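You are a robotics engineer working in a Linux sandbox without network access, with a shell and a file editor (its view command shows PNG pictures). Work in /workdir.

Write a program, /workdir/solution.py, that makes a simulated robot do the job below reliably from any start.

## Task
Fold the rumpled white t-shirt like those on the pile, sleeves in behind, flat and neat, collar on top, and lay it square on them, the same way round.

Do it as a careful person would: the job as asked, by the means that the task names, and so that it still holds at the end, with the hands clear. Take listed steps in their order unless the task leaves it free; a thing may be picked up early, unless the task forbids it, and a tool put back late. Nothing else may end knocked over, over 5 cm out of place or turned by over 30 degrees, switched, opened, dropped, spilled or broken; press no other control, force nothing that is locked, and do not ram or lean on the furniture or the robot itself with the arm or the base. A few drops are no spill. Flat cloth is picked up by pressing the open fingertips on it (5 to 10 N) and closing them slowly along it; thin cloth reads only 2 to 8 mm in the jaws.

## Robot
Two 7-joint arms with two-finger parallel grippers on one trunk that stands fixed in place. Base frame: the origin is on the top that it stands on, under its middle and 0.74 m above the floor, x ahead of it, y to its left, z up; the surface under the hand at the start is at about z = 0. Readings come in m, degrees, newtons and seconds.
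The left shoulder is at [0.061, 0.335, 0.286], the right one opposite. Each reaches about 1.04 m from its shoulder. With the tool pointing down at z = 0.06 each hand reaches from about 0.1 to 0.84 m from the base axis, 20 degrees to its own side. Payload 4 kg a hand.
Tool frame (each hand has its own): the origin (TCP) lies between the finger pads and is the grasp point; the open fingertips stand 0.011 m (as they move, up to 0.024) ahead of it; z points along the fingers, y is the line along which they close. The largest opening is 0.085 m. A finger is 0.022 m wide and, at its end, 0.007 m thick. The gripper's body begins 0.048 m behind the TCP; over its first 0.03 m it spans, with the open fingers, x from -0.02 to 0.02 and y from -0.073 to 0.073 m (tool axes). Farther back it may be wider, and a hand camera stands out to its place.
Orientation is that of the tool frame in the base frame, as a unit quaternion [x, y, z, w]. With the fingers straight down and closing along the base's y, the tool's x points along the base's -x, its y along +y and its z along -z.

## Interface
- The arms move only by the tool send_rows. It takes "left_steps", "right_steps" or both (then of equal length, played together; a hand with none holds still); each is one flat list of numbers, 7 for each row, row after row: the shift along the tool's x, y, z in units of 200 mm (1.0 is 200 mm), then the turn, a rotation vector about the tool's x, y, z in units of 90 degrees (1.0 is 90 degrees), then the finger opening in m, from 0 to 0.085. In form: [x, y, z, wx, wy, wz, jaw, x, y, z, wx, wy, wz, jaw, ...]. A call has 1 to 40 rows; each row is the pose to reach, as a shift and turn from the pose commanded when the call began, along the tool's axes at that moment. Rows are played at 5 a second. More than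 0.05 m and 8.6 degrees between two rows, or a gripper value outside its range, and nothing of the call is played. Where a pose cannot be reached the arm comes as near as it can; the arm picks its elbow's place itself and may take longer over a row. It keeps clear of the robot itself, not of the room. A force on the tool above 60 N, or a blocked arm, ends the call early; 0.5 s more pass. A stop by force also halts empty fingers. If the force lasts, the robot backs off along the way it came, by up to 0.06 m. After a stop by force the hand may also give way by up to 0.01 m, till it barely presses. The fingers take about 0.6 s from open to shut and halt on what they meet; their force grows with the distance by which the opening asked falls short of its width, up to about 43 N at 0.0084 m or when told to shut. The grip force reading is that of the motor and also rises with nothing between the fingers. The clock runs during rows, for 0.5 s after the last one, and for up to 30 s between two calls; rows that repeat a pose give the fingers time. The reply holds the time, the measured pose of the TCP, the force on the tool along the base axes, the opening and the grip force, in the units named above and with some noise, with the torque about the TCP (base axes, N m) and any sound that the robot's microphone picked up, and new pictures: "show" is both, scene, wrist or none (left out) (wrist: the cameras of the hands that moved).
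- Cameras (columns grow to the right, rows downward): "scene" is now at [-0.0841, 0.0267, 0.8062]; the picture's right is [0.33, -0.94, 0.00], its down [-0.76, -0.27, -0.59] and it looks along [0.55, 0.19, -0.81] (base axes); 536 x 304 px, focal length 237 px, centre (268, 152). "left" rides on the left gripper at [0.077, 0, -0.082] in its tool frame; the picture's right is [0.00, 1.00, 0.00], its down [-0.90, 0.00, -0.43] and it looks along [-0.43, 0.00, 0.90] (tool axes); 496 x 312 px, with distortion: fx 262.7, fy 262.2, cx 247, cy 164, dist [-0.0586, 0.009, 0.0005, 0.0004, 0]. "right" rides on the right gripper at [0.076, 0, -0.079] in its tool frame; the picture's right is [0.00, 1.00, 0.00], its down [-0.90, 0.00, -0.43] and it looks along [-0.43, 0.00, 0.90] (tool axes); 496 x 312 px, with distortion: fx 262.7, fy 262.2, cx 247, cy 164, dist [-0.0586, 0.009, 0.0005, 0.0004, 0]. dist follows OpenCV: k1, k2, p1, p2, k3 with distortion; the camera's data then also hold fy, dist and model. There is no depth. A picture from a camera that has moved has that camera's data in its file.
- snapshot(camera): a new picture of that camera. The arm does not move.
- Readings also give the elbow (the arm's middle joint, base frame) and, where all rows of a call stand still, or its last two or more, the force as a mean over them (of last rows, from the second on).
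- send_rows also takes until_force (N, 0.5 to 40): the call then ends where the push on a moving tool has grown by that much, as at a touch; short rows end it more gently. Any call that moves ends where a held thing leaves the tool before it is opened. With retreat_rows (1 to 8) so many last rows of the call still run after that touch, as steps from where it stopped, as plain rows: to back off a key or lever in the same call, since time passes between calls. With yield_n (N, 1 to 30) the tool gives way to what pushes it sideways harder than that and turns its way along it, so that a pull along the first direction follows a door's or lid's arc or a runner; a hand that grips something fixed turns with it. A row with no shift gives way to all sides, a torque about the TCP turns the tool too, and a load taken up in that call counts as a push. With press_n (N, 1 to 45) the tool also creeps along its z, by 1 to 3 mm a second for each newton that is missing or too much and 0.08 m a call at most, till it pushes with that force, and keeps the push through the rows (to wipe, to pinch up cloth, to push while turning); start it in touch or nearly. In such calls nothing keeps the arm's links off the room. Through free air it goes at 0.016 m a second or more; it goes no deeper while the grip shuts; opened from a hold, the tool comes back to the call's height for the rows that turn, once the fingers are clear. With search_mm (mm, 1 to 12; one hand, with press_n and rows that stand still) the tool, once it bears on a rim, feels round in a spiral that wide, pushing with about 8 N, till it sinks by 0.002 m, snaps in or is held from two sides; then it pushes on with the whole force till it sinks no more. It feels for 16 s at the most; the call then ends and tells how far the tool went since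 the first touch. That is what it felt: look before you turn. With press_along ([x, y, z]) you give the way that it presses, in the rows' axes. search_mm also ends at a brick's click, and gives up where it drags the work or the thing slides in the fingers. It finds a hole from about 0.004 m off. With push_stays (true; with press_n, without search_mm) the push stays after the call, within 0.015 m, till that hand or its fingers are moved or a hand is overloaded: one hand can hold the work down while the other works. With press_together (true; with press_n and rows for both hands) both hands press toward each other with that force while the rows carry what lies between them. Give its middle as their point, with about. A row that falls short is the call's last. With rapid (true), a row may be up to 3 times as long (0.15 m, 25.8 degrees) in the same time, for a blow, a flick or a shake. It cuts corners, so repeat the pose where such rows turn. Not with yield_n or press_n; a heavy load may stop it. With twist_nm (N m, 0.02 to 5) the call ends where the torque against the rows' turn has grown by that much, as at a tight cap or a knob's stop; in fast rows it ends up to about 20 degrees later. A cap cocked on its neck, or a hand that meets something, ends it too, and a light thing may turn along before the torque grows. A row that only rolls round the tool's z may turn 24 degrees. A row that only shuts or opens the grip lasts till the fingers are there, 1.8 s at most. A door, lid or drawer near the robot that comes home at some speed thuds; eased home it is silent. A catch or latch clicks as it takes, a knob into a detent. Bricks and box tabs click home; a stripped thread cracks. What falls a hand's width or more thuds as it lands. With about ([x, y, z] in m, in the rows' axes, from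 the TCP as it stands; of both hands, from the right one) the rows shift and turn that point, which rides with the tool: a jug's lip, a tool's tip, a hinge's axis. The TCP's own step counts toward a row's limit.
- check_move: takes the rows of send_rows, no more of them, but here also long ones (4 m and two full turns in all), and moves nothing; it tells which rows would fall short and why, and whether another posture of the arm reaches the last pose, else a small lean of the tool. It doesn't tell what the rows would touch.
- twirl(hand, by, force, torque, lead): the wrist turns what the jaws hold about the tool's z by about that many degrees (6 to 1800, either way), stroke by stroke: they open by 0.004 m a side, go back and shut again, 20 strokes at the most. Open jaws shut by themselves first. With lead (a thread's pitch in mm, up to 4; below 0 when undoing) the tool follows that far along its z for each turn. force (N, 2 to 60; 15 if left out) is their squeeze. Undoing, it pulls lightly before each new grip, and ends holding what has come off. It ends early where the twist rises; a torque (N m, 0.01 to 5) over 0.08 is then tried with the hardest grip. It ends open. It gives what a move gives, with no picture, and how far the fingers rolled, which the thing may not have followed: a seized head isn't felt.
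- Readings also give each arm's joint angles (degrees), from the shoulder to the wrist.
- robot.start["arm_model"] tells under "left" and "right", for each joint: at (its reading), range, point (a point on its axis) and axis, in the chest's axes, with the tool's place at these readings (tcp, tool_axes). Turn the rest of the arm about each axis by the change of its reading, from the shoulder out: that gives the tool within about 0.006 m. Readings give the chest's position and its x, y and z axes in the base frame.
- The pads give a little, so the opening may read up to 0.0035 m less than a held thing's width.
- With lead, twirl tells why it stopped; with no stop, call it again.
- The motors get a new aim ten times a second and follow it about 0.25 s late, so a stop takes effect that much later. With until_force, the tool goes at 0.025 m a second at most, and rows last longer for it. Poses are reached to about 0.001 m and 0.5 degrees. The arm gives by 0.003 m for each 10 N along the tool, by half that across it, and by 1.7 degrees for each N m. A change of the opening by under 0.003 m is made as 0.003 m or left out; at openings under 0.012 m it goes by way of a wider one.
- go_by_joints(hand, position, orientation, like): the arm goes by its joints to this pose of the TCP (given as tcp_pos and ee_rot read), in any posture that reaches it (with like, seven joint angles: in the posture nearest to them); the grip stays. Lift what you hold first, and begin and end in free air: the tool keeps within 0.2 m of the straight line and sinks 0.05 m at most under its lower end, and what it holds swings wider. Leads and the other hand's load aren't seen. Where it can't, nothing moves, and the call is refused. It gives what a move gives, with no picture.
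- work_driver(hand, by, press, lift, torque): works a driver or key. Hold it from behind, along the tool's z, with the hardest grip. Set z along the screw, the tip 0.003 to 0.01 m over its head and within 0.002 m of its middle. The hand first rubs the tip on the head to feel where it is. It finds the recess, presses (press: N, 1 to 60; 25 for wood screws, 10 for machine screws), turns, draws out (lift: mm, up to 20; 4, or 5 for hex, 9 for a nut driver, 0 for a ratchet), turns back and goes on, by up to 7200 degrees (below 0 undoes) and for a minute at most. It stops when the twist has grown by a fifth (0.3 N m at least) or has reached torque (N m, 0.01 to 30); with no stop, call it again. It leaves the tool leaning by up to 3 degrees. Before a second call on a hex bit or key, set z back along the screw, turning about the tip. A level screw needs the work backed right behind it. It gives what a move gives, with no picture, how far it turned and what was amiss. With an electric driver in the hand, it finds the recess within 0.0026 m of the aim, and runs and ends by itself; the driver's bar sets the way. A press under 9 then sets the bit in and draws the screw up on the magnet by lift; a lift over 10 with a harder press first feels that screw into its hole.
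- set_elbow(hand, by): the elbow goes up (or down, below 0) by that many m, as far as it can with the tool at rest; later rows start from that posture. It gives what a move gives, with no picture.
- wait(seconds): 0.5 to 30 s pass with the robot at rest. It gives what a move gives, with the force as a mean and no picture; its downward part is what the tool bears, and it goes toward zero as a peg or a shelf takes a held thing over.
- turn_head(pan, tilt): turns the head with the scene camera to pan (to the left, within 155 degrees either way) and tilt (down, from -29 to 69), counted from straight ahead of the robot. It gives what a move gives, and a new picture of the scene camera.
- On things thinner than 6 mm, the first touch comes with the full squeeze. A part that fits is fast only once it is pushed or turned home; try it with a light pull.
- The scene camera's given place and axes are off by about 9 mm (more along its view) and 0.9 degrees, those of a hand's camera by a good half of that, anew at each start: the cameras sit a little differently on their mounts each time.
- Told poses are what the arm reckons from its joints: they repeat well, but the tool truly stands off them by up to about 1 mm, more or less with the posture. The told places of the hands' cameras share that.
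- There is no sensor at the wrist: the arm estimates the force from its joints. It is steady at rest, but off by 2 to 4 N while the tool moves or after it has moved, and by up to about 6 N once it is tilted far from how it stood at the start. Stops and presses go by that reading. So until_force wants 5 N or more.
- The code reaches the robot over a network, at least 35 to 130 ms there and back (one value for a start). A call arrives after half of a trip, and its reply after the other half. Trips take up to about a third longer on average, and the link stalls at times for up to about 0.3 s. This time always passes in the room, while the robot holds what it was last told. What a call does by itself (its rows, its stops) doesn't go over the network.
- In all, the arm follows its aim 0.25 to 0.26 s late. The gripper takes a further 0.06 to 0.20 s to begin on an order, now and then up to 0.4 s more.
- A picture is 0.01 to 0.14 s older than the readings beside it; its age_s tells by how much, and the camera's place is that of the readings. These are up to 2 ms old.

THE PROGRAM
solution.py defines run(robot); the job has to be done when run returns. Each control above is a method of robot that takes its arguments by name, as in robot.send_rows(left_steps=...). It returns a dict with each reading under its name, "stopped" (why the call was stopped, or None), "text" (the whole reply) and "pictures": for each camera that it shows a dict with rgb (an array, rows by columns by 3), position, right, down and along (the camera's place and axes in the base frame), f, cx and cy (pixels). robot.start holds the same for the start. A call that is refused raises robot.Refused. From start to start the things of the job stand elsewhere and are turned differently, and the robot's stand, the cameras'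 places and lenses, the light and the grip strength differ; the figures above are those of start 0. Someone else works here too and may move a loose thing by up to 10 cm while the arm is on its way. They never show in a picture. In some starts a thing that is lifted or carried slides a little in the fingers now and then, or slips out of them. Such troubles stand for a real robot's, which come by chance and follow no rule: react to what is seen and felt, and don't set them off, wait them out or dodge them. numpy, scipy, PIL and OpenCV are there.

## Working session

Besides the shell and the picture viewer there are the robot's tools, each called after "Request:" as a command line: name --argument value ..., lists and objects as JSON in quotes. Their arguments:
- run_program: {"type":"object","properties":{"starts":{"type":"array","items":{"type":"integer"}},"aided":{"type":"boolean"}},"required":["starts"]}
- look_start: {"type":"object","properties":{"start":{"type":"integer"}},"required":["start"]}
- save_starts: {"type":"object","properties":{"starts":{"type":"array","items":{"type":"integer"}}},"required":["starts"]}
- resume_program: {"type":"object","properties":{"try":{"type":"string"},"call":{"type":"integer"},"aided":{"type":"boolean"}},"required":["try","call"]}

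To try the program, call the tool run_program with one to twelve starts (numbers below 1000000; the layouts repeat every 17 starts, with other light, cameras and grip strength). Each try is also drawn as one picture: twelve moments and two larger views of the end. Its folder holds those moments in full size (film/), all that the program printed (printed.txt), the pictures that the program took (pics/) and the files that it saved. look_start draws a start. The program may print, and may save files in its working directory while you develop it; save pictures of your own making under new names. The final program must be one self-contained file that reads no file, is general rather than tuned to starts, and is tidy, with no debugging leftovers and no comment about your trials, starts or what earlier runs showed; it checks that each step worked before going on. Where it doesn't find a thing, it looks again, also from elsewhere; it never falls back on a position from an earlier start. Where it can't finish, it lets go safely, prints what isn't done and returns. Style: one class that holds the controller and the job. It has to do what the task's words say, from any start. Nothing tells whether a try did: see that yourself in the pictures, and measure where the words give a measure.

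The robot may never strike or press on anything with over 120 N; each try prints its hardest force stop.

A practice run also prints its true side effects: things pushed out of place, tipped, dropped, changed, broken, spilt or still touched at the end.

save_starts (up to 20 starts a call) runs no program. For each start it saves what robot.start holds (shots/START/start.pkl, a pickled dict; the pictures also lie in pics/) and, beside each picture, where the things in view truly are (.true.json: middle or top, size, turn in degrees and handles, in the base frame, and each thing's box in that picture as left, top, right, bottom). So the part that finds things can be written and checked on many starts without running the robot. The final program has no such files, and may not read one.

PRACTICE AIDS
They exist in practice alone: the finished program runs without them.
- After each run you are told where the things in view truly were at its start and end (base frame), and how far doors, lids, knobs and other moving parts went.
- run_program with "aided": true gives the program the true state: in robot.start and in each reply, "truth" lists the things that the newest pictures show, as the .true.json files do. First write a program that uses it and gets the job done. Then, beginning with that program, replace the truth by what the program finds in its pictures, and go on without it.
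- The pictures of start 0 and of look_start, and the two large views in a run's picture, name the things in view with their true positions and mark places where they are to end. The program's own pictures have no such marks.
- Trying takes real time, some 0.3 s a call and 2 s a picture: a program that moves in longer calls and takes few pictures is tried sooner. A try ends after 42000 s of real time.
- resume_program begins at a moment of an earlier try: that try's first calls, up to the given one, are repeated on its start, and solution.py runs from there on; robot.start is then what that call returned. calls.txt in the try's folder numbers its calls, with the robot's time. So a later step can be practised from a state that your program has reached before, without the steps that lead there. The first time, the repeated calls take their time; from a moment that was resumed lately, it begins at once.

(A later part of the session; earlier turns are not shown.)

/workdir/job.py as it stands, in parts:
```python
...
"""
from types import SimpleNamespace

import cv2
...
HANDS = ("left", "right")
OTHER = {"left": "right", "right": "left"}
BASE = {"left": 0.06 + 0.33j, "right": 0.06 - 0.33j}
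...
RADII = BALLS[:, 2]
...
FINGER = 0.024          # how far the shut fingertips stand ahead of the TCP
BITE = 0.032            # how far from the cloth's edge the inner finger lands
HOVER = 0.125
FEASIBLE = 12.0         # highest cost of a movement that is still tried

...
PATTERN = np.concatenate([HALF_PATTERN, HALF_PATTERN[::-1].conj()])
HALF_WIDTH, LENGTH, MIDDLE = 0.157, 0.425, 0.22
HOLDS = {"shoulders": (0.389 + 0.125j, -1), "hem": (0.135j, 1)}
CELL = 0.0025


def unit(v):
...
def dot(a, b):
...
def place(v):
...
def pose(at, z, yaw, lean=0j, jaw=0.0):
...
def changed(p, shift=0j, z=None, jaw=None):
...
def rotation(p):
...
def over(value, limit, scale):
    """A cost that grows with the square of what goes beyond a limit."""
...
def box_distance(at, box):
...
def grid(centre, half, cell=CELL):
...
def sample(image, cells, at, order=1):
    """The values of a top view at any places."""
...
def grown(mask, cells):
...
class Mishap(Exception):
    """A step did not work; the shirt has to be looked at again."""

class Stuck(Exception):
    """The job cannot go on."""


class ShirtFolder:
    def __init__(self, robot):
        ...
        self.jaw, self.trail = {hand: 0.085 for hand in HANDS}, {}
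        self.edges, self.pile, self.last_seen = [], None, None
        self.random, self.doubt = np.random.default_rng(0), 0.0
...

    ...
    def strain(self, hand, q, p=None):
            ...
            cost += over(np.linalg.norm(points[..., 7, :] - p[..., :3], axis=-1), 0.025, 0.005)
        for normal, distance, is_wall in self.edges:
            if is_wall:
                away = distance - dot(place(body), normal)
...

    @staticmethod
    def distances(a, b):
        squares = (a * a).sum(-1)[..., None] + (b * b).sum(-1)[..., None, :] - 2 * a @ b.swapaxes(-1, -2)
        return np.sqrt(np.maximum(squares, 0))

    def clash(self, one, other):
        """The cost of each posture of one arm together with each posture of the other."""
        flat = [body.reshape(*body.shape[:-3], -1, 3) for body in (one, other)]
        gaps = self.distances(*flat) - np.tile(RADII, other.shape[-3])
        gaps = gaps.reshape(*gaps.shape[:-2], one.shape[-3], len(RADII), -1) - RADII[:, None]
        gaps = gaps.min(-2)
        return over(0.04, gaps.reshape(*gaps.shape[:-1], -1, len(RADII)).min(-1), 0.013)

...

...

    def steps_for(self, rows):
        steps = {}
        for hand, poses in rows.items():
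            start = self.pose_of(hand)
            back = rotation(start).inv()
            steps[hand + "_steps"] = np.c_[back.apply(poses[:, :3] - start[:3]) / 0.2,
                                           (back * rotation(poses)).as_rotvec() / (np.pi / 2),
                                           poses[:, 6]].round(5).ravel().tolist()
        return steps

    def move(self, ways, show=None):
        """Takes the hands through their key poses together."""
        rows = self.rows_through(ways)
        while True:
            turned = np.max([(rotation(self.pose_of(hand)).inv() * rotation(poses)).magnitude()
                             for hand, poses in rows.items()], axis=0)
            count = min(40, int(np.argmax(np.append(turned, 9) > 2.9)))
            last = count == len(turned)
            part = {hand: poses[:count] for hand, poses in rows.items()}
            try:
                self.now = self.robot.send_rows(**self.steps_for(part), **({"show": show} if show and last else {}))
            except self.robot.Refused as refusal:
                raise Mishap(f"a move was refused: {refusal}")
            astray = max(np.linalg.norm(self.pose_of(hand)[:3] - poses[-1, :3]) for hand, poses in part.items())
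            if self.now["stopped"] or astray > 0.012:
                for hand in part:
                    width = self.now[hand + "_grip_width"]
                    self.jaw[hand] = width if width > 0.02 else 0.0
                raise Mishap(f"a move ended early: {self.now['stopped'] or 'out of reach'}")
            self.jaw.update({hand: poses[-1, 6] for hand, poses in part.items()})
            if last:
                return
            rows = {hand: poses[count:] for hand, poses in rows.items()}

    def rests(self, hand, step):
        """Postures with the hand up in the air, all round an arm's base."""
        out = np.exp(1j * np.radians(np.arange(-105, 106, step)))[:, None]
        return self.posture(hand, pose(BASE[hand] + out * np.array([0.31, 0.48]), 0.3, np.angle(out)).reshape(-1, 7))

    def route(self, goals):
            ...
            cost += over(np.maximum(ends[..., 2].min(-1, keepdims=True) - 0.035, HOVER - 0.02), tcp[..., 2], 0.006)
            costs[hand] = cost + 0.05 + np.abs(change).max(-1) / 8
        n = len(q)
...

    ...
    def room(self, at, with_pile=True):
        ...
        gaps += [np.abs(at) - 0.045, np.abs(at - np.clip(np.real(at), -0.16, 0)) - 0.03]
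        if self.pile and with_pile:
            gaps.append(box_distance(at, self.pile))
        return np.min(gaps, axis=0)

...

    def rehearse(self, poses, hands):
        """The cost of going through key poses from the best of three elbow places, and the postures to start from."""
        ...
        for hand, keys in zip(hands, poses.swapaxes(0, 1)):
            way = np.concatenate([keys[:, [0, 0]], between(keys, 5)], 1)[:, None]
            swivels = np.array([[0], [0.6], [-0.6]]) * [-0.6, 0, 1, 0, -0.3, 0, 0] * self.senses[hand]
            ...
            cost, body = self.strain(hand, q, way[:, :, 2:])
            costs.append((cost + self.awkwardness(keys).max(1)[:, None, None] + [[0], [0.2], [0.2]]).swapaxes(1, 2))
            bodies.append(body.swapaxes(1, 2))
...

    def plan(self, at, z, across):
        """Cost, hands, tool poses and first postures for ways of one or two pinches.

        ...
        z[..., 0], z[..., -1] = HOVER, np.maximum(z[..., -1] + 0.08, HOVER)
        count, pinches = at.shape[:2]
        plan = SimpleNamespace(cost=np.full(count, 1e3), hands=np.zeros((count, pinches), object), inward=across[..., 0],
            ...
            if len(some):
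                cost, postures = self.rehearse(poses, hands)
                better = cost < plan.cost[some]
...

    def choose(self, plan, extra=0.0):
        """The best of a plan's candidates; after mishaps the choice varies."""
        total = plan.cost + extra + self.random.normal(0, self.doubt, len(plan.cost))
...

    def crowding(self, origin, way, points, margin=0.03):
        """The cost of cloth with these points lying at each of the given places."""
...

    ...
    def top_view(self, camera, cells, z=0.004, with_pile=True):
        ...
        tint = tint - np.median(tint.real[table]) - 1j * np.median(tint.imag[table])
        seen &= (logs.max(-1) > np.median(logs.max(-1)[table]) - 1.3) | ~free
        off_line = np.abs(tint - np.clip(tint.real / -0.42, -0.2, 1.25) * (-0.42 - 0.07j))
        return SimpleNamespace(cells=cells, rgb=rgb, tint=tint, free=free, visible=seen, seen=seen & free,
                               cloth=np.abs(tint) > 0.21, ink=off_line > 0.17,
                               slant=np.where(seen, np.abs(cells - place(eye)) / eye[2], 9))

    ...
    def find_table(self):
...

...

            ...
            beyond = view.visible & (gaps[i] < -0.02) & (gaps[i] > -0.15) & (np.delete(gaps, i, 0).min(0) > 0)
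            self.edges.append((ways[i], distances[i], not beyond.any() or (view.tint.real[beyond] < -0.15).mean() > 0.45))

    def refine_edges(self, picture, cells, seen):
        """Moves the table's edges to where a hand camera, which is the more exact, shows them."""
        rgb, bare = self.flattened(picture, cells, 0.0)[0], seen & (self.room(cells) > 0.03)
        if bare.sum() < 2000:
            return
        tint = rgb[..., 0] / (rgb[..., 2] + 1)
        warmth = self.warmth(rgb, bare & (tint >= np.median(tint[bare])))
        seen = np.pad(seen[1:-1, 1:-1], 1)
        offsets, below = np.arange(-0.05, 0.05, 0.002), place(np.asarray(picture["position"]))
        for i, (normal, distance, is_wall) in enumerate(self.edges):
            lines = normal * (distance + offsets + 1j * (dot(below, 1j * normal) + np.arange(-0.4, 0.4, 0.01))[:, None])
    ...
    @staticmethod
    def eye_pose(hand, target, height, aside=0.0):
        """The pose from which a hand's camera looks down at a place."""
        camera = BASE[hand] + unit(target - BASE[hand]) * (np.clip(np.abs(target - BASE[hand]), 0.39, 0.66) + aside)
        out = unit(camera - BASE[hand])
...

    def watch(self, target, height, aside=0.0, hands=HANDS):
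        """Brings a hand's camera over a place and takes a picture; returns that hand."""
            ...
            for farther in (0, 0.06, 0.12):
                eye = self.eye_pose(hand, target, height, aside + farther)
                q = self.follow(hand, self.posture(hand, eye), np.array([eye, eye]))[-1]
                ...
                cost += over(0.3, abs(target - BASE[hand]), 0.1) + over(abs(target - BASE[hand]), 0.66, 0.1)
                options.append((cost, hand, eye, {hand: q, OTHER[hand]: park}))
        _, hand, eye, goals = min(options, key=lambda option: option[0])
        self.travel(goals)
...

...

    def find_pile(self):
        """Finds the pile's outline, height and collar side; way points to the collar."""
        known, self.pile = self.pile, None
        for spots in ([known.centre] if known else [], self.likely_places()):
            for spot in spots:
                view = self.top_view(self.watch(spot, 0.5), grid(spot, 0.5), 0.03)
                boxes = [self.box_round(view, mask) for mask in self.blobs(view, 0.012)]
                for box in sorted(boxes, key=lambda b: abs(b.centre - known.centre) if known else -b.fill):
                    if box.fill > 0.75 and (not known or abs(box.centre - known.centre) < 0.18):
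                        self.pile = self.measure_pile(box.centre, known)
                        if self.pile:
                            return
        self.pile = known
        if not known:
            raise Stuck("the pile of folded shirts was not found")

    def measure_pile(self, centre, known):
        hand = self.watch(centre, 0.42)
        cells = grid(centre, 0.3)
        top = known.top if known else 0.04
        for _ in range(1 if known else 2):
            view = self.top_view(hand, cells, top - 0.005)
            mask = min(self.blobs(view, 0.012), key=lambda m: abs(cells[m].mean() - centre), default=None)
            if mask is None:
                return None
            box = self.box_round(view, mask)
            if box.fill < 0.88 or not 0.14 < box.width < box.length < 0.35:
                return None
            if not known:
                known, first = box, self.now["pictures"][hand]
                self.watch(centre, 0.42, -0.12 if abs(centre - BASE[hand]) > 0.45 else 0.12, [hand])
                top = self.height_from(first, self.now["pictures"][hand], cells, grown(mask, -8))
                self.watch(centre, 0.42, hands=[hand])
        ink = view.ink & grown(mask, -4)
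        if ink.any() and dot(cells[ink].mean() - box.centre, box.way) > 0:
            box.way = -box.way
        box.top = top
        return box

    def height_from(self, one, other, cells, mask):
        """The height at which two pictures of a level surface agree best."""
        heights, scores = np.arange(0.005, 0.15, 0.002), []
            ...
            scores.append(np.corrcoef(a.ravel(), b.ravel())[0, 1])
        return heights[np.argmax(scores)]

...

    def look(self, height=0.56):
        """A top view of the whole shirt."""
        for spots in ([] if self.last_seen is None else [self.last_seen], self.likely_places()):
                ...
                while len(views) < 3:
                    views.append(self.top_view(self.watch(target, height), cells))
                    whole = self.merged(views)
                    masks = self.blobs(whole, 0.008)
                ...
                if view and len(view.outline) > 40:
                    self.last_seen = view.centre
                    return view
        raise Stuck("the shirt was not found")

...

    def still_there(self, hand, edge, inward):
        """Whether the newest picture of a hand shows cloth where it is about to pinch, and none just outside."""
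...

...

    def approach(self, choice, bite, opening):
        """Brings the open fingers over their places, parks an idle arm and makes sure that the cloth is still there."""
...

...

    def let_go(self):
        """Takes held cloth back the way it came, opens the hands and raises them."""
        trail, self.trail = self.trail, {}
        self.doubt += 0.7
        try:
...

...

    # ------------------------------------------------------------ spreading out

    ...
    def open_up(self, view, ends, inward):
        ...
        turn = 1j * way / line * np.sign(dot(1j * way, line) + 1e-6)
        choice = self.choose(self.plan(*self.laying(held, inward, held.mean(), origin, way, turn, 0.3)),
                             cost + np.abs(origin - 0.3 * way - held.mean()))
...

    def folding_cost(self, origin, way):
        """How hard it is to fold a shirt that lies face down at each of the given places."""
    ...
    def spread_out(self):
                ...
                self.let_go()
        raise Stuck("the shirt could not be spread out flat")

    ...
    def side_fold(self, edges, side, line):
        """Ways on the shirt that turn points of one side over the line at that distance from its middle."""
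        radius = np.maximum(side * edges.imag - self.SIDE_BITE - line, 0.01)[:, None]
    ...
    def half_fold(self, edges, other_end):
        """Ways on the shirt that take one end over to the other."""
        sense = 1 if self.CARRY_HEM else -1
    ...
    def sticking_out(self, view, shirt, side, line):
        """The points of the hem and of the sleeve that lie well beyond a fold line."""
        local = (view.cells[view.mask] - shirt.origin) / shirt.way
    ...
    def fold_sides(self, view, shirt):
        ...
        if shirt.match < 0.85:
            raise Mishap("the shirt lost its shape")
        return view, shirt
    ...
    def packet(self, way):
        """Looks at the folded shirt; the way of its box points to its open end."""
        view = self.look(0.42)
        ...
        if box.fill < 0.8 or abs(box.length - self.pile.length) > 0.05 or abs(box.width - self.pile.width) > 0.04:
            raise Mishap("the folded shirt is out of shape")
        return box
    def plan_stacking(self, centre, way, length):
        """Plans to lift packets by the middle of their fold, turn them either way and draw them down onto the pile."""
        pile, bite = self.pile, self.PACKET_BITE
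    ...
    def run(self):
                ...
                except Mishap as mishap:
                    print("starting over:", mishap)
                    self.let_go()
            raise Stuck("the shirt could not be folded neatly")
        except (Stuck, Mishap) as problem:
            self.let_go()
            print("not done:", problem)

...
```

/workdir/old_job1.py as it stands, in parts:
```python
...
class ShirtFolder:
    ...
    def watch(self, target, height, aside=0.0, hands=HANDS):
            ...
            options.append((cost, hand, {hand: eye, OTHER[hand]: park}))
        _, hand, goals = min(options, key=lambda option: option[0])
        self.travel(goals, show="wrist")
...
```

View /workdir/view/s.png

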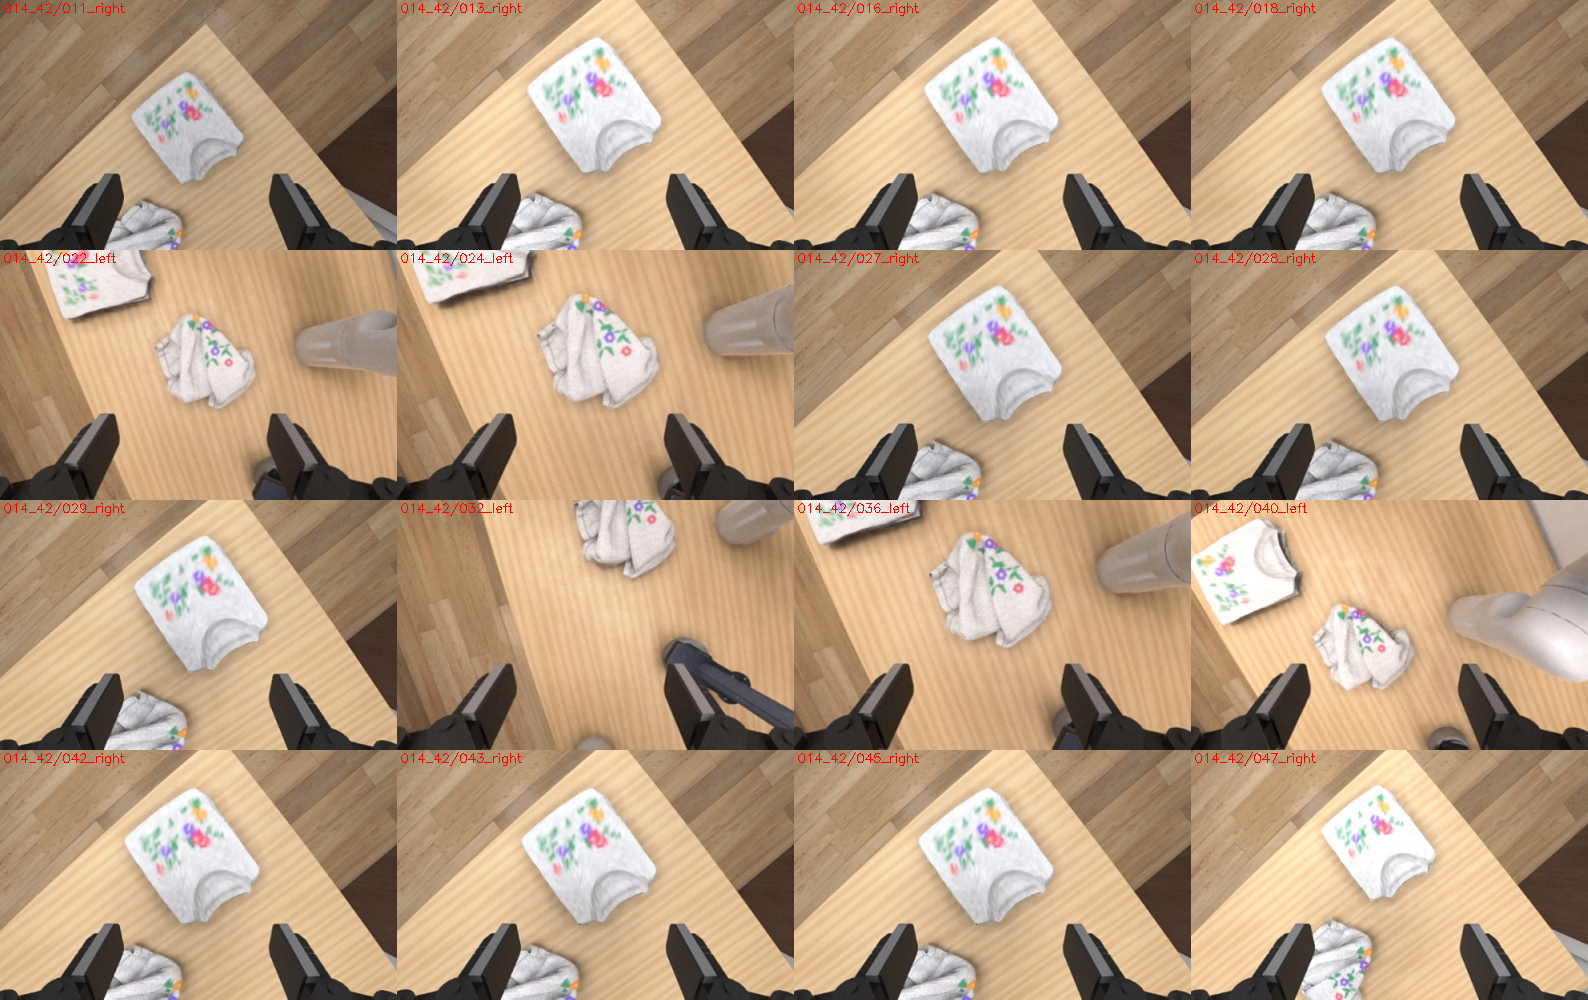

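```bash
cd /workdir; cp job.py old_job2.py; cat > /tmp/ed1.py <<'E'
import re
s=open('job.py').read()
def rep(a,b,n=1):
    global s
    assert s.count(a)>=1,a
    assert n is None or s.count(a)==n,(s.count(a),a)
    s=s.replace(a,b)
def between(a,b,new):
    global s
    i=s.index(a); j=s.index(b,i); s=s[:i]+new+s[j:]
rep('from types import SimpleNamespace\n','from contextlib import contextmanager\nfrom itertools import product\nfrom types import SimpleNamespace\n')
rep('HOVER = 0.125\n','''SIDE_BITE = 0.028
SWEEP = 0.03            # how far the opened fingers brush on over an edge that they have laid down
HOVER = 0.125
''')
rep('''class Stuck(Exception):''','''class Misshapen(Exception):
    """The shirt has lost its shape and has to be spread out anew."""


class Stuck(Exception):''')
rep("self.edges, self.pile, self.last_seen = [], None, None","self.edges, self.pile, self.view, self.last_seen = [], None, None, None")
between('''        for normal, distance, is_wall in self.edges:
            if is_wall:''','''    @staticmethod
    def distances''','''        return cost + over(0.065, self.wall_gap(body), 0.0115), body

    def wall_gap(self, body):
        """How far the balls of an arm are from the walls, and from shelves that may hang there above the head."""
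        gaps = [np.ones(body.shape[:-1])]
        for normal, distance, is_wall in self.edges:
            if is_wall:
                away = distance - dot(place(body), normal)
                gaps += [away, np.hypot(np.maximum(away - 0.2, 0), np.maximum(0.77 - body[..., 2], 0)) + 0.025]
        return (np.min(gaps, axis=0) - RADII).min(-1)

''')
between('    def steps_for(self, rows):','            last = count == len(turned)','''    def steps_for(self, rows):
        steps = {}
        for hand, poses in rows.items():
            start = self.pose_of(hand)
            back = rotation(start).inv()
            turns = np.r_[[np.zeros(3)], (back * rotation(poses)).as_rotvec()]
            for before, turn in zip(turns, turns[1:]):
                if np.linalg.norm(turn - before) > np.pi:
                    turn *= 1 - 2 * np.pi / np.linalg.norm(turn)
            steps[hand + "_steps"] = np.c_[back.apply(poses[:, :3] - start[:3]) / 0.2, turns[1:] / (np.pi / 2),
                                           poses[:, 6]].round(5).ravel().tolist()
        return steps

    def in_reach(self, ways):
        """Asks the robot whether the hands can go through their key poses."""
        steps = self.steps_for(self.rows_through(ways, 0.08, 20))
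        try:
            return "fall short" not in self.robot.check_move(**steps)["text"]
        except self.robot.Refused:
            return True

    def rows_at_once(self, hand, poses):
        """How many rows an arm may play in one call: few near a wall, where the drift of its elbow has to be watched."""
        q = self.joints(hand)
        body = self.strain(hand, np.r_[[q], self.follow(hand, q, poses)])[1]
        gaps, moved = self.wall_gap(body), np.cumsum(np.linalg.norm(np.diff(body, axis=0), axis=-1).max(1))
        near = gaps[1:] - np.clip(0.08 * (moved - 0.1), 0, 0.04) < min(0.02, gaps[0] - 0.002)
        turned = (rotation(self.pose_of(hand)).inv() * rotation(poses)).magnitude() > 2.9
        return min(40, int(np.argmax(np.append(near | turned, True))))

    def move(self, ways, show=None):
        """Takes the hands through their key poses together."""
        rows = self.rows_through(ways)
        while True:
            count = min(self.rows_at_once(hand, poses) for hand, poses in rows.items())
            if not count:
                raise Mishap("an arm would come too near a wall")
''')
rep("last = count == len(turned)","last = all(count == len(poses) for poses in rows.values())")
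rep("np.array([0.31, 0.48]), 0.3","np.array([0.36, 0.5]), 0.3")
rep("costs[hand] = cost + 0.05 + np.abs(change).max(-1) / 8","costs[hand] = cost + 0.05 + np.abs(change).max(-1) / 8 + self.doubt * self.random.random(cost.shape) ** 4")
# planning
rep('''    def rehearse(self, poses, hands):''','''    def rehearse(self, poses, hands, parts):''')
rep("between(keys, 5)], 1)[:, None]","between(keys, parts)], 1)[:, None]")
rep('''            costs.append((cost + self.awkwardness(keys)''','''            cost += over(0.05, q[..., 1] * self.senses[hand][1], 0.2) + over(0.28, np.abs(place(way[:, :, 2:]) - BASE[OTHER[hand]]), 0.07)
            costs.append((cost + self.awkwardness(keys)''')
between('    def plan(self, at, z, across):','        count, pinches = at.shape[:2]','''    def plan(self, at, z, across, sweep=SWEEP):
        """Cost, hands, tool poses and first postures for ways of one or two pinches.

        at, z and across (the line along which the fingers close) are indexed by candidate, pinch and key pose.
        The poses begin with one above the way's beginning; they end with the sweep and one above that.
        """
        at, z, across = (np.pad(part, ((0, 0), (0, 0), (1, 2)), "edge") for part in np.broadcast_arrays(at, z, across))
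        at[..., -2:] += sweep * unit(at[..., -3] - at[..., -4])[..., None]
        z[..., [0, -2, -1]] += [HOVER - FINGER, 0.01, HOVER - FINGER]
''')
rep("cost, postures = self.rehearse(poses, hands)","cost, postures = self.rehearse(poses, hands, 4)")
between('''        """The best of a plan's candidates;''','    def crowding','''        """The best of a plan's candidates, after a finer rehearsal of the likeliest; after mishaps the choice varies."""
        extra = extra + self.random.normal(0, self.doubt, len(plan.cost))
        likely = np.argsort(plan.cost + extra + 1e2 * (plan.cost > FEASIBLE))[:8]
        for i in likely[plan.cost[likely] < 1e3]:
            (plan.cost[i],), (plan.postures[i],) = self.rehearse(plan.poses[[i]], plan.hands[i], 12)
        total = plan.cost + extra + 1e2 * (plan.cost > FEASIBLE)
        best = likely[total[likely].argmin()]
        return SimpleNamespace(index=best, total=total[best], **{name: part[best] for name, part in vars(plan).items()})

''')
# seeing
rep('''        if self.pile and with_pile:
            seen &= box_distance(cells + (place(eye) - cells) * self.pile.top / eye[2], self.pile) > 0.008
''','''        off_pile = np.ones(cells.shape)
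        if self.pile and with_pile:
            off_pile = box_distance(cells + (place(eye) - cells) * self.pile.top / eye[2], self.pile)
        on_pile, seen = seen & (off_pile < -0.012), seen & (off_pile > 0.008)
''')
rep('''        seen &= (logs.max(-1) >''','''        tint[(rgb[..., 0] > 250) & (rgb[..., 2] < 242) & (np.abs(tint.real + 0.175) < 0.175) & (tint.imag > -0.05)] = 0
        tint[rgb.min(-1) > 245] = WHITE
        seen &= (logs.max(-1) >''')
rep("np.clip(tint.real / -0.42, -0.2, 1.25) * (-0.42 - 0.07j))","np.clip(tint.real / WHITE.real, -0.2, 1.25) * WHITE)")
rep("CELL = 0.0025\n","CELL = 0.0025\nWHITE = -0.42 - 0.07j   # the tint of white cloth against that of the table\n")
rep('''cloth=np.abs(tint) > 0.21, ink=off_line > 0.17,''','''cloth=np.abs(tint) > 0.21, ink=off_line > 0.17, vacated=on_pile & (np.abs(tint) < 0.12),''')
rep('''(view.tint.real[beyond] < -0.15).mean() > 0.45))
''','''(view.tint.real[beyond] < -0.15).mean() > 0.45))

    def check_walls(self):
        """Looks with a hand camera at the foot of each wall that the arms will work near."""
        for normal, distance, is_wall in list(self.edges):
            spots = normal * (distance - 0.17 + 1j * np.arange(-1, 1, 0.05))
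            reach = np.abs(spots[:, None] - list(BASE.values())).min(1)
            spots = spots[(spots.real > 0.25) & (np.abs(reach - 0.52) < 0.1) & (self.room(spots) > 0.1)]
            if is_wall and len(spots):
                spot = spots[np.abs(spots).argmin()]
                self.top_view(self.watch(spot, 0.5), grid(spot, 0.5))
''')
rep("def eye_pose(hand, target, height, aside=0.0):","def eye_pose(hand, target, height, farther):")
rep("0.39, 0.66) + aside)","0.39, 0.66) + farther)")
rep("def watch(self, target, height, aside=0.0, hands=HANDS):","def watch(self, target, height, hands=HANDS):")
rep("self.eye_pose(hand, target, height, aside + farther)","self.eye_pose(hand, target, height, farther)")
rep("options.append((cost, hand, eye, {hand: q, OTHER[hand]: park}))","options.append((cost + self.random.normal(0, self.doubt), hand, {hand: q, OTHER[hand]: park}))")
rep("_, hand, eye, goals = min(options","_, hand, goals = min(options")
between('    def find_pile(self):','    def height_from','''    def find_pile(self):
        """Finds the pile's outline, height and collar side; its way points to the collar."""
        for spot in self.likely_places():
            with self.recovering():
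                hand = self.watch(spot, 0.5)
                view = self.top_view(hand, grid(spot, 0.5), 0.03)
                boxes = [self.box_round(view, mask) for mask in self.blobs(view, 0.012)]
                for box in sorted(boxes, key=lambda b: -b.fill):
                    if box.fill > 0.8 and self.measure_pile(box.centre):
                        return
        raise Stuck("the pile of folded shirts was not found")

    def measure_pile(self, centre):
        """Measures what may be the pile, from aside and from above; returns whether it is."""
        hand = self.watch(centre - 0.13j * unit(centre) * np.sign(centre.imag), 0.42)
        aside = self.now["pictures"][hand]
        self.watch(centre, 0.42, [hand])
        box = self.pile_in_view(hand, centre, 0.04)
        if box:
            cells = grid(box.centre, 0.15)
            top = self.height_from(aside, self.now["pictures"][hand], cells, box_distance(cells, box) < -0.025)
            self.pile = top and self.pile_in_view(hand, centre, top)
        return bool(self.pile)

    def pile_in_view(self, hand, centre, top):
        cells = grid(centre, 0.35)
        view = self.top_view(hand, cells, top - 0.005, with_pile=False)
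        mask = min(self.blobs(view, 0.012), key=lambda m: abs(cells[m].mean() - centre), default=None)
        box = None if mask is None else self.box_round(view, mask)
        if not box or box.fill < 0.88 or not 0.14 < box.width < box.length < 0.35 or abs(box.centre - centre) > 0.15:
            return None
        ink = view.ink & grown(mask, -4)
        if ink.any() and dot(cells[ink].mean() - box.centre, box.way) > 0:
            box.way = -box.way
        box.top = top
        return box

    def pile_has_moved(self):
        """Measures the pile's place again."""
        before = self.pile
        for _ in range(2):
            last = self.pile
            box = self.pile_in_view(self.watch(last.centre, 0.42), last.centre, last.top)
            if box and abs(box.length - last.length) < 0.02 and abs(box.width - last.width) < 0.02:
                self.pile = box
            if abs(self.pile.centre - last.centre) < 0.03:
                break
        moved = abs(self.pile.centre - before.centre) + 0.15 * abs(self.pile.way - before.way) > 0.015
        if moved:
            self.folding_places = None
        return moved

''')
rep('"""The height at which two pictures of a level surface agree best."""','"""The height at which two pictures of a level surface agree best; None if they agree at none."""')
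rep("        return heights[np.argmax(scores)]","        return heights[np.argmax(scores)] if max(scores) > max(0.6, np.median(scores) + 0.2) else None")
rep('''    def look(self, height=0.56):
        """A top view of the whole shirt."""''','''    def look(self, height=0.56, z=0.004):
        """A top view of the whole shirt, whose edges are taken to lie at z."""''')
rep('''                    views.append(self.top_view(self.watch(target, height), cells))
''','''                    views.append(self.top_view(self.watch(target, height), cells, z))
                    if views[-1].vacated.sum() * CELL ** 2 > 0.002 and self.pile_has_moved():
                        raise Mishap("the pile has moved")
''')
rep('''                    self.last_seen = view.centre
                    return view''','''                    self.view, self.last_seen, view.z = view, view.centre, z
                    return view''')
between('    def still_there','    @staticmethod\n    def pinching','''    def still_there(self, hand):
        """Whether the newest picture of a hand shows the cloth below it where it was seen before."""
        below = place(self.pose_of(hand))
        cells = grid(below, 0.2)
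        view = self.top_view(hand, cells, self.view.z)
        cloth, seen = (sample(mask, self.view.cells, cells, 0) > 0 for mask in (self.view.mask, self.view.seen))
        known = view.seen & seen & (np.abs(cells - below) < 0.09)
        return (known & np.where(view.cloth, ~grown(cloth, 4), grown(cloth, -4))).sum() <= 0.06 * known.sum()

''')
between('    def approach(','    def let_go(self):','''    def approach(self, choice, opening):
        """Brings the open fingers over their places, parks an idle arm and makes sure that the work can be done."""
        if choice.cost > FEASIBLE:
            raise Mishap("the arms cannot do that where the shirt lies")
        goals, hovers = {}, {}
        for hand, poses, q in zip(choice.hands, choice.poses, choice.postures):
            goals[hand], hovers[hand] = q, [changed(poses[0], jaw=opening)]
            if len(choice.hands) == 1:
                passed = self.follow(hand, q, between(poses, 5))
                goals[OTHER[hand]] = self.parking(OTHER[hand], passed, place(poses[0]))[0]
        self.travel(goals)
        self.move(hovers, "wrist")
        if not all(self.still_there(hand) for hand in choice.hands):
            raise Mishap("the shirt has moved")
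        if not self.in_reach(dict(zip(choice.hands, choice.poses[:, 1:]))):
            raise Mishap("the arms would fall short")

    def pinch(self, choice, gap, opening):
        """Presses the open fingertips on the cloth and closes the outer finger toward the inner one."""
        empty = {hand: (poses[1], inward) for hand, poses, inward in zip(choice.hands, choice.poses, choice.inward)}

        def go(*stages):
            self.move({hand: [self.pinching(*spot, share * opening, gap + above) for share, above in stages]
                       for hand, spot in empty.items()})

        for _ in range(3):
            go((1, 0.02), (1, 0.005), (1, 0), (1, 0), (0.74, 0), (0.48, 0), (0, 0), (0, 0), (0, 0))
            empty = {hand: (changed(p, 0.005 * inward), inward) for hand, (p, inward) in empty.items()
                     if not self.holds(hand)}
            if not empty:
                return
            go((0, 0.02), (1, 0.02))
            gap -= 0.001
        raise Mishap("the cloth was not caught")

    def handle(self, choice, gap=0.0005, opening=0.03):
        """Pinches the cloth, takes it along the chosen ways and lets it go."""
        self.approach(choice, opening)
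        self.pinch(choice, gap, opening)
        self.trail, ways = dict(zip(choice.hands, choice.poses[:, 1:-2])), {}
        for hand, poses in zip(choice.hands, choice.poses):
            end, swept, lifted = (changed(p, jaw=opening) for p in poses[-3:])
            ways[hand] = [*poses[2:-2], poses[-3], end, changed((end + swept) / 2, z=end[2] + 0.002), swept, lifted]
        self.move(ways)
        self.trail, self.doubt = {}, 0.0

    @contextmanager
    def recovering(self):
        """After a mishap in the steps within, frees the hands for another try."""
        try:
            yield
        except Mishap as mishap:
            print("trying again:", mishap)
            self.let_go()

''')
rep("self.doubt += 0.7","self.doubt = min(self.doubt + 0.7, 2.8)")
between('''    @staticmethod
    def laying(''','    # ------------------------------------------------------------ spreading out','''    @staticmethod
    def laying(held, inward, middle, end, way, turn, drop, drag=0.06, stretch=0.0):
        """Ways on which two hands lift cloth that then hangs by drop, turn it and draw it down flat along way."""
        centre, low, high = held.mean(), FINGER + drop + 0.025, FINGER + drop + 0.05
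        lifted, start = np.full(len(end), (centre + 2 * middle) / 3), end - way * (drop + drag)
        centres = np.stack([np.full(len(end), centre), lifted, (lifted + start) / 2, start, end - 0.05 * way, end], 1)
        turns = np.exp(1j * np.angle(turn)[:, None] * np.array([0, 0.3, 0.65, 1, 1, 1]))[:, None]
        apart = (held - centre)[:, None] + unit(held - centre)[:, None] * stretch * np.array([0, 0.3, 0.5, 0.5, 0.5, 0.5])
        return (centres[:, None] + apart * turns,
                np.array([FINGER, high, high, low, 0.06, FINGER + 0.008]), inward[:, None] * turns)

''')
rep("held.mean(), origin, way, turn, 0.3)),","held.mean(), origin, way, turn, 0.29, 0.07)),")
i=s.index('    def folding_cost(')
s=s[:i]+open('/tmp/tail.py').read()
open('job.py','w').write(s)
E
cat > /tmp/tail.py <<'E'
    def folding_cost(self, origin, way):
        """How hard each step is for a shirt that lies face down at each of the given places."""
        origin, way, line = origin[:, None, None], way[:, None, None], self.pile.width / 2
        steps = [self.side_fold(np.array([0.035 + HALF_WIDTH * 1j * side, 0.305 + 0.24j * side]), side, line)
                 for side in (1, -1)] + [self.half_fold(np.array([1j, -1j]) * (line - 0.025), LENGTH)]
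        costs = [self.plan(origin + way * at[:, [0, 2, -1]], z[..., [0, 2, -1]], way * across).cost for at, z, across in steps]
        sense = 1 if self.CARRY_HEM else -1
        stacking = self.plan_stacking((origin + way * (0.21 + 0.108 * sense)).ravel(), sense * way.ravel(), 0.22)
        return np.array(costs + [stacking.cost.reshape(2, -1).min(0)])

    def shirt_points(self):
        points = grid(MIDDLE, 0.3, 0.05).ravel()
        return np.concatenate([points[self.pattern_distance(points) < 0], PATTERN, np.linspace(-0.14j, 0.14j, 6) - 0.015])

    def lay_face_down(self, view, pairs, wanted):
        """Lifts the shirt by a pair of corners and lays it face down where it can be folded; returns the pair's name."""
        if self.folding_places is None:
            handled = np.array([0.03 + 0.12j, 0.03 - 0.12j, 0.3 + 0.2j, 0.3 - 0.2j, 0.38])
            origin, way, cost = self.placements(self.shirt_points(), handled, 8, 0.025)
            cost += self.folding_cost(origin, way).sum(0)
            best = np.argsort(cost)[:80]
            self.folding_places = [np.tile(part[best], 2) for part in (origin, way, cost)]
        origin, way, place_cost = self.folding_places
        drag = np.repeat([0.065, 0.13], len(origin) // 2)
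        options = []
        for pair in pairs:
            spot, sense = HOLDS[pair.name]
            grip = spot.real + sense * BITE
            drop = grip if sense < 0 else LENGTH - grip
            line = unit(pair.held[0] - pair.held[1])
            front = 1j * line * np.sign(dot(pair.front, 1j * line))
            end, along = origin + way * grip, -sense * way
            plan = self.plan(*self.laying(pair.held, np.full(2, pair.inward), view.centre, end, along, along / front,
                                          drop, drag, 0.008))
            landing = self.crowding(end - along * (drop + drag - 0.03), along, np.array([-0.15j, 0, 0.15j]), 0.0)
            options.append((pair.name, self.choose(plan, place_cost + landing - 20 * drag + 8 * (pair.name != wanted)
                                                   + np.abs(origin + MIDDLE * way - view.centre))))
        name, choice = min(options, key=lambda option: option[1].total)
        self.handle(choice)
        self.last_seen = origin[choice.index] + MIDDLE * way[choice.index]
        return name

    def flaws(self, view, shirt):
        """How far a shirt is from lying flat on its face where it can be folded: 1 is just good, infinite will not do."""
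        local = (view.cells - shirt.origin) / shirt.way
        body = (np.abs(local.imag) < HALF_WIDTH) & (np.abs(local.real - MIDDLE) < 0.25)
        body[body] = self.pattern_distance(local[body]) < -0.006
        judged = body & (view.seen | (self.room(view.cells) < -0.005))

        def bare(part):
            return 1 - view.mask[judged & part].mean() if (judged & part).any() else 0.0

        inner = grown(view.mask, -5)
        if (bare(body) > 0.06 or shirt.match < 0.8 or bare(local.real > 0.36) > 0.3
                or (view.ink & inner).sum() * CELL ** 2 > 1.2e-4):
            return {"shape": np.inf}
        grooves = cv2.morphologyEx(cv2.GaussianBlur(np.log(view.rgb[..., 2] + 4), (0, 0), 1.3), cv2.MORPH_BLACKHAT,
                                   cv2.getStructuringElement(cv2.MORPH_ELLIPSE, (9, 9))) > 0.06
        middle = inner & (np.abs(local.imag) < 0.115) & (np.abs(local.real - 0.2) < 0.168)
        return {"pleats": grooves[middle].sum() * CELL ** 2 / 0.0016,
                "corners": max(bare((side * local.imag > 0.11) & (local.real < 0.06)) for side in (1, -1)) / 0.35,
                "ends": max(sum(bare((np.abs(local.imag - side * 0.06) < 0.04) & end) for end in (
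                    local.real < 0.04, local.real > 0.375)) for side in (1, -1)) / 0.3,
                "place": self.folding_cost(np.array([shirt.origin]), np.array([shirt.way])).max() / FEASIBLE}

    def spread_out(self):
        """Works on the shirt till it lies flat on its face; returns its place."""
        drawn_end, draws, lays, held_by = None, 0, 0, None
        for _ in range(24):
            with self.recovering():
                view = self.look()
                if drawn_end is not None and self.doubt < 2:
                    ends, inward = self.far_ends(view, drawn_end)
                    if abs(ends[0] - ends[1]) > 0.42 - 0.03 * draws:
                        self.open_up(view, ends, inward)
                        drawn_end = None
                    else:
                        drawn_end, draws = self.draw_out(view, (ends[1:], inward[1:], np.zeros(1))), draws + 1
                    continue
                shirt = self.flat_fit(view)
                worst = max(self.flaws(view, shirt).values())
                if worst < 1 + 0.35 * max(lays - 2, 0) + 0.2 * self.doubt and (held_by == "hem" or lays > 2 or self.doubt > 1):
                    return shirt
                fit = self.recognise(view)
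                pairs = self.pairs_to_hold(view, fit) if fit.match > 0.8 and view.mask.sum() * CELL ** 2 > 0.06 else []
                if pairs and self.doubt < 2 and (lays % 5 < 4 or worst < 3):
                    held_by = self.lay_face_down(view, pairs, "shoulders" if held_by == "hem" else "hem")
                    lays += 1
                else:
                    drawn_end = self.draw_out(view, self.grips_on_outline(view))
                    draws, lays, held_by = 0, lays + (lays % 5 == 4), None
        raise Stuck("the shirt could not be spread out flat")

    # ----------------------------------------------------------------- folding

    CARRY_HEM, PACKET_BITE = True, 0.028

    @staticmethod
    def side_fold(edges, side, line):
        """Ways on the shirt that turn points of one side over the line at that distance from its middle."""
        radius = np.maximum(side * edges.imag - SIDE_BITE - line, 0.01)[:, None]
        angles = np.radians([0, 45, 90, 135, 180])
        across = line + radius * np.cos(angles) - 0.012 * angles / np.pi
        z = FINGER + (0.75 * radius + 0.008) * np.sin(angles) + 0.012 * angles / np.pi
        return edges.real[:, None] + 1j * side * across, z, -1j * side

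    def half_fold(self, edges, other_end):
        """Ways on the shirt that take one end over to the other."""
        sense = 1 if self.CARRY_HEM else -1
        held = edges + sense * BITE
        goal = other_end - (0.028 if self.CARRY_HEM else 0.04) - sense * BITE
        angles = np.radians([0, 45, 90, 135, 180])
        radius = (goal - held.real)[:, None] / 2
        z = FINGER + 0.75 * np.abs(radius) * np.sin(angles) + 0.018 * angles / np.pi
        return held[:, None] + radius * (1 - np.cos(angles)), z, sense

    def fold(self, shirt, gap, *ways):
        """Follows the first of the ways on the shirt that the arms can do, pinching square to the edge or askew."""
        for at, z, inward in ways:
            twists = np.array(list(product((0, 0.35, -0.35), repeat=len(at))))[..., None]
            plan = self.plan(shirt.origin + shirt.way * at, z, shirt.way * inward * np.exp(1j * twists))
            choice = self.choose(plan, 4 * np.abs(twists).sum((1, 2)))
            if choice.cost <= FEASIBLE and self.doubt < 2:
                break
        self.handle(choice, gap)

    @staticmethod
    def sticking_out(view, shirt, side, line):
        """The points of the hem and of the sleeve that lie well beyond a fold line."""
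        local = (view.cells[view.mask] - shirt.origin) / shirt.way
        edges = []
        for part in (local[np.abs(local.real - local.real[np.abs(local.imag) < line].min() - 0.035) < 0.012],
                     local[local.real > 0.2]):
            outmost = np.percentile(side * part.imag, 99.8 if len(part) > 3000 else 99) if len(part) else 0
            if outmost > line + 0.018:
                edges.append(part.real[side * part.imag > outmost - 0.02].mean() + 1j * side * outmost)
        return np.array(edges)

    def refit(self, view, way, *guesses):
        """The place of a shirt with sides folded in, from guesses of how far its two sides reach."""
        def distance(at, one, other):
            return np.max([self.pattern_distance(at), at.imag - one, -at.imag - other], axis=0)

        fits = []
        for reach in guesses:
            origin = view.centre - way * self.pattern_cells[distance(self.pattern_cells, *reach) < 0].mean()
            fits.append(self.fitted(view, distance, [origin.real, origin.imag, np.angle(way), *reach]))
        shirt = min(fits, key=lambda fit: fit.miss - 0.03 * fit.match)
        if shirt.match < 0.78:
            raise Misshapen("the shirt lost its shape")
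        return shirt

    def fold_sides(self, shirt):
        """Folds one side and then the other onto the back, till nothing sticks out."""
        half, folds, view = self.pile.width / 2 - 0.002, 0, self.view
        for _ in range(10):
            with self.recovering():
                if view is None:
                    view = self.look()
                    shirt = self.refit(view, shirt.way, *product((half, 0.3), repeat=2))
                seen, view = view, None
                for side, other in zip((1, -1), shirt.rest[::-1] if len(shirt.rest) else (1, 1)):
                    line = np.clip(2 * half - other, half - 0.008, half + 0.008) if other < half + 0.025 else half
                    edges = self.sticking_out(seen, shirt, side, line if folds < 2 else max(line, half))
                    if len(edges):
                        break
                else:
                    return shirt
                if folds == 5:
                    break
                self.fold(shirt, 0.0005, *(self.side_fold(some, side, line) for some in (edges, edges[-1:])))
                folds += 1
        raise Misshapen("the sides do not stay folded")

    def fold_in_half(self, shirt):
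        """Folds the strip in half; returns the way to the packet's open end."""
        sense, view = 1 if self.CARRY_HEM else -1, self.view
        strip_area = view.mask.sum()
        for _ in range(5):
            with self.recovering():
                if view is None:
                    view = self.look()
                    if view.mask.sum() < 0.7 * strip_area:
                        return sense * shirt.way
                    shirt = self.refit(view, shirt.way, shirt.rest)
                seen, view = view, None
                local = (seen.cells[seen.mask] - shirt.origin) / shirt.way
                ends = np.percentile(local.real, [0.5, 99.8])
                end = ends[1 - int(self.CARRY_HEM)]
                sides = np.percentile(local.imag[np.abs(local.real - end) < 0.06], [2, 98]) + [0.021, -0.021]
                edges = [self.edge_near(seen, shirt.origin + shirt.way * (end + 1j * across), sense * shirt.way)
                         for across in (*sides, sides.mean())]
                if None in edges:
                    break
                edges = (np.array(edges) - shirt.origin) / shirt.way
                self.fold(shirt, 0.0015, *(self.half_fold(some, ends[int(self.CARRY_HEM)]) for some in (edges[:2], edges[2:])))
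                self.last_seen = shirt.origin + shirt.way * (MIDDLE + sense * 0.1)
                return sense * shirt.way
        raise Misshapen("the shirt could not be folded in half")

    def packet(self, way):
        """Looks at the folded shirt; the way of its box points to its open end."""
        view = self.look(0.42, 0.018)
        box = self.box_round(view, view.mask)
        quarter = np.round(np.angle(way / box.way) / (np.pi / 2))
        if quarter % 2:
            box.length, box.width = box.width, box.length
        box.way *= 1j ** quarter
        if box.fill < 0.8 or abs(box.length - self.pile.length) > 0.05 or abs(box.width - self.pile.width) > 0.04:
            raise Misshapen("the folded shirt is out of shape")
        return box

    def plan_stacking(self, centre, way, length):
        """Plans to lift packets by the middle of their fold, turn them either way and draw them down onto the pile."""
        pile, bite = self.pile, self.PACKET_BITE
        held, end = centre - way * (length / 2 - bite), pile.centre - pile.way * (length / 2 - 0.75 * bite)
        drop = length - bite / 2
        high = pile.top + FINGER + drop + 0.025
        lifted, start = held + way * drop * 0.6, end + pile.way * (drop + 0.05)
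        at = np.stack(np.broadcast_arrays(held, lifted, (lifted + start) / 2, start, end + 0.04 * pile.way, end), 1)
        z = np.array([FINGER, high, high, high, pile.top + 0.07, pile.top + FINGER + 0.016])
        short = np.angle(pile.way / way * (-1 if self.CARRY_HEM else 1))
        turn = np.concatenate([short, short - 2 * np.pi * np.sign(short)])
        across = np.tile(way, 2)[:, None] * np.exp(1j * turn[:, None] * np.array([0, 0.25, 0.62, 1, 1, 1]))
        plan = self.plan(np.tile(at, (2, 1))[:, None], z, across[:, None], 0.0)
        plan.cost += 0.2 * np.abs(turn)
        return plan

    def stack(self, way):
        for _ in range(5):
            with self.recovering():
                self.pile_has_moved()
                box = self.packet(way)
                choice = self.choose(self.plan_stacking(np.array([box.centre]), np.array([box.way]), box.length))
                self.handle(choice, 0.004, self.PACKET_BITE + 0.008)
                return
        raise Misshapen("the folded shirt could not be taken to the pile")

    def inspect(self):
        hand = self.watch(self.pile.centre, 0.42)
        view = self.top_view(hand, grid(self.pile.centre, 0.3), self.pile.top + 0.015, with_pile=False)
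        mask = self.blobs(view)[0]
        local = (view.cells[mask] - self.pile.centre) / self.pile.way
        return [np.percentile(part, [0.3, 99.7]) for part in (local.real, local.imag)]

    def run(self):
        try:
            self.find_table()
            with self.recovering():
                self.check_walls()
            self.find_pile()
            for _ in range(3):
                try:
                    self.stack(self.fold_in_half(self.fold_sides(self.spread_out())))
                    self.inspect()
                    return
                except Misshapen as fault:
                    print("starting over:", fault)
            raise Stuck("the shirt could not be folded neatly")
        except (Stuck, Mishap) as problem:
            self.let_go()
            print("not done:", problem)


def run(robot):
    ShirtFolder(robot).run()
E
python /tmp/ed1.py && python -c "import job" && wc -l job.py
```

```text
1334 job.py
```

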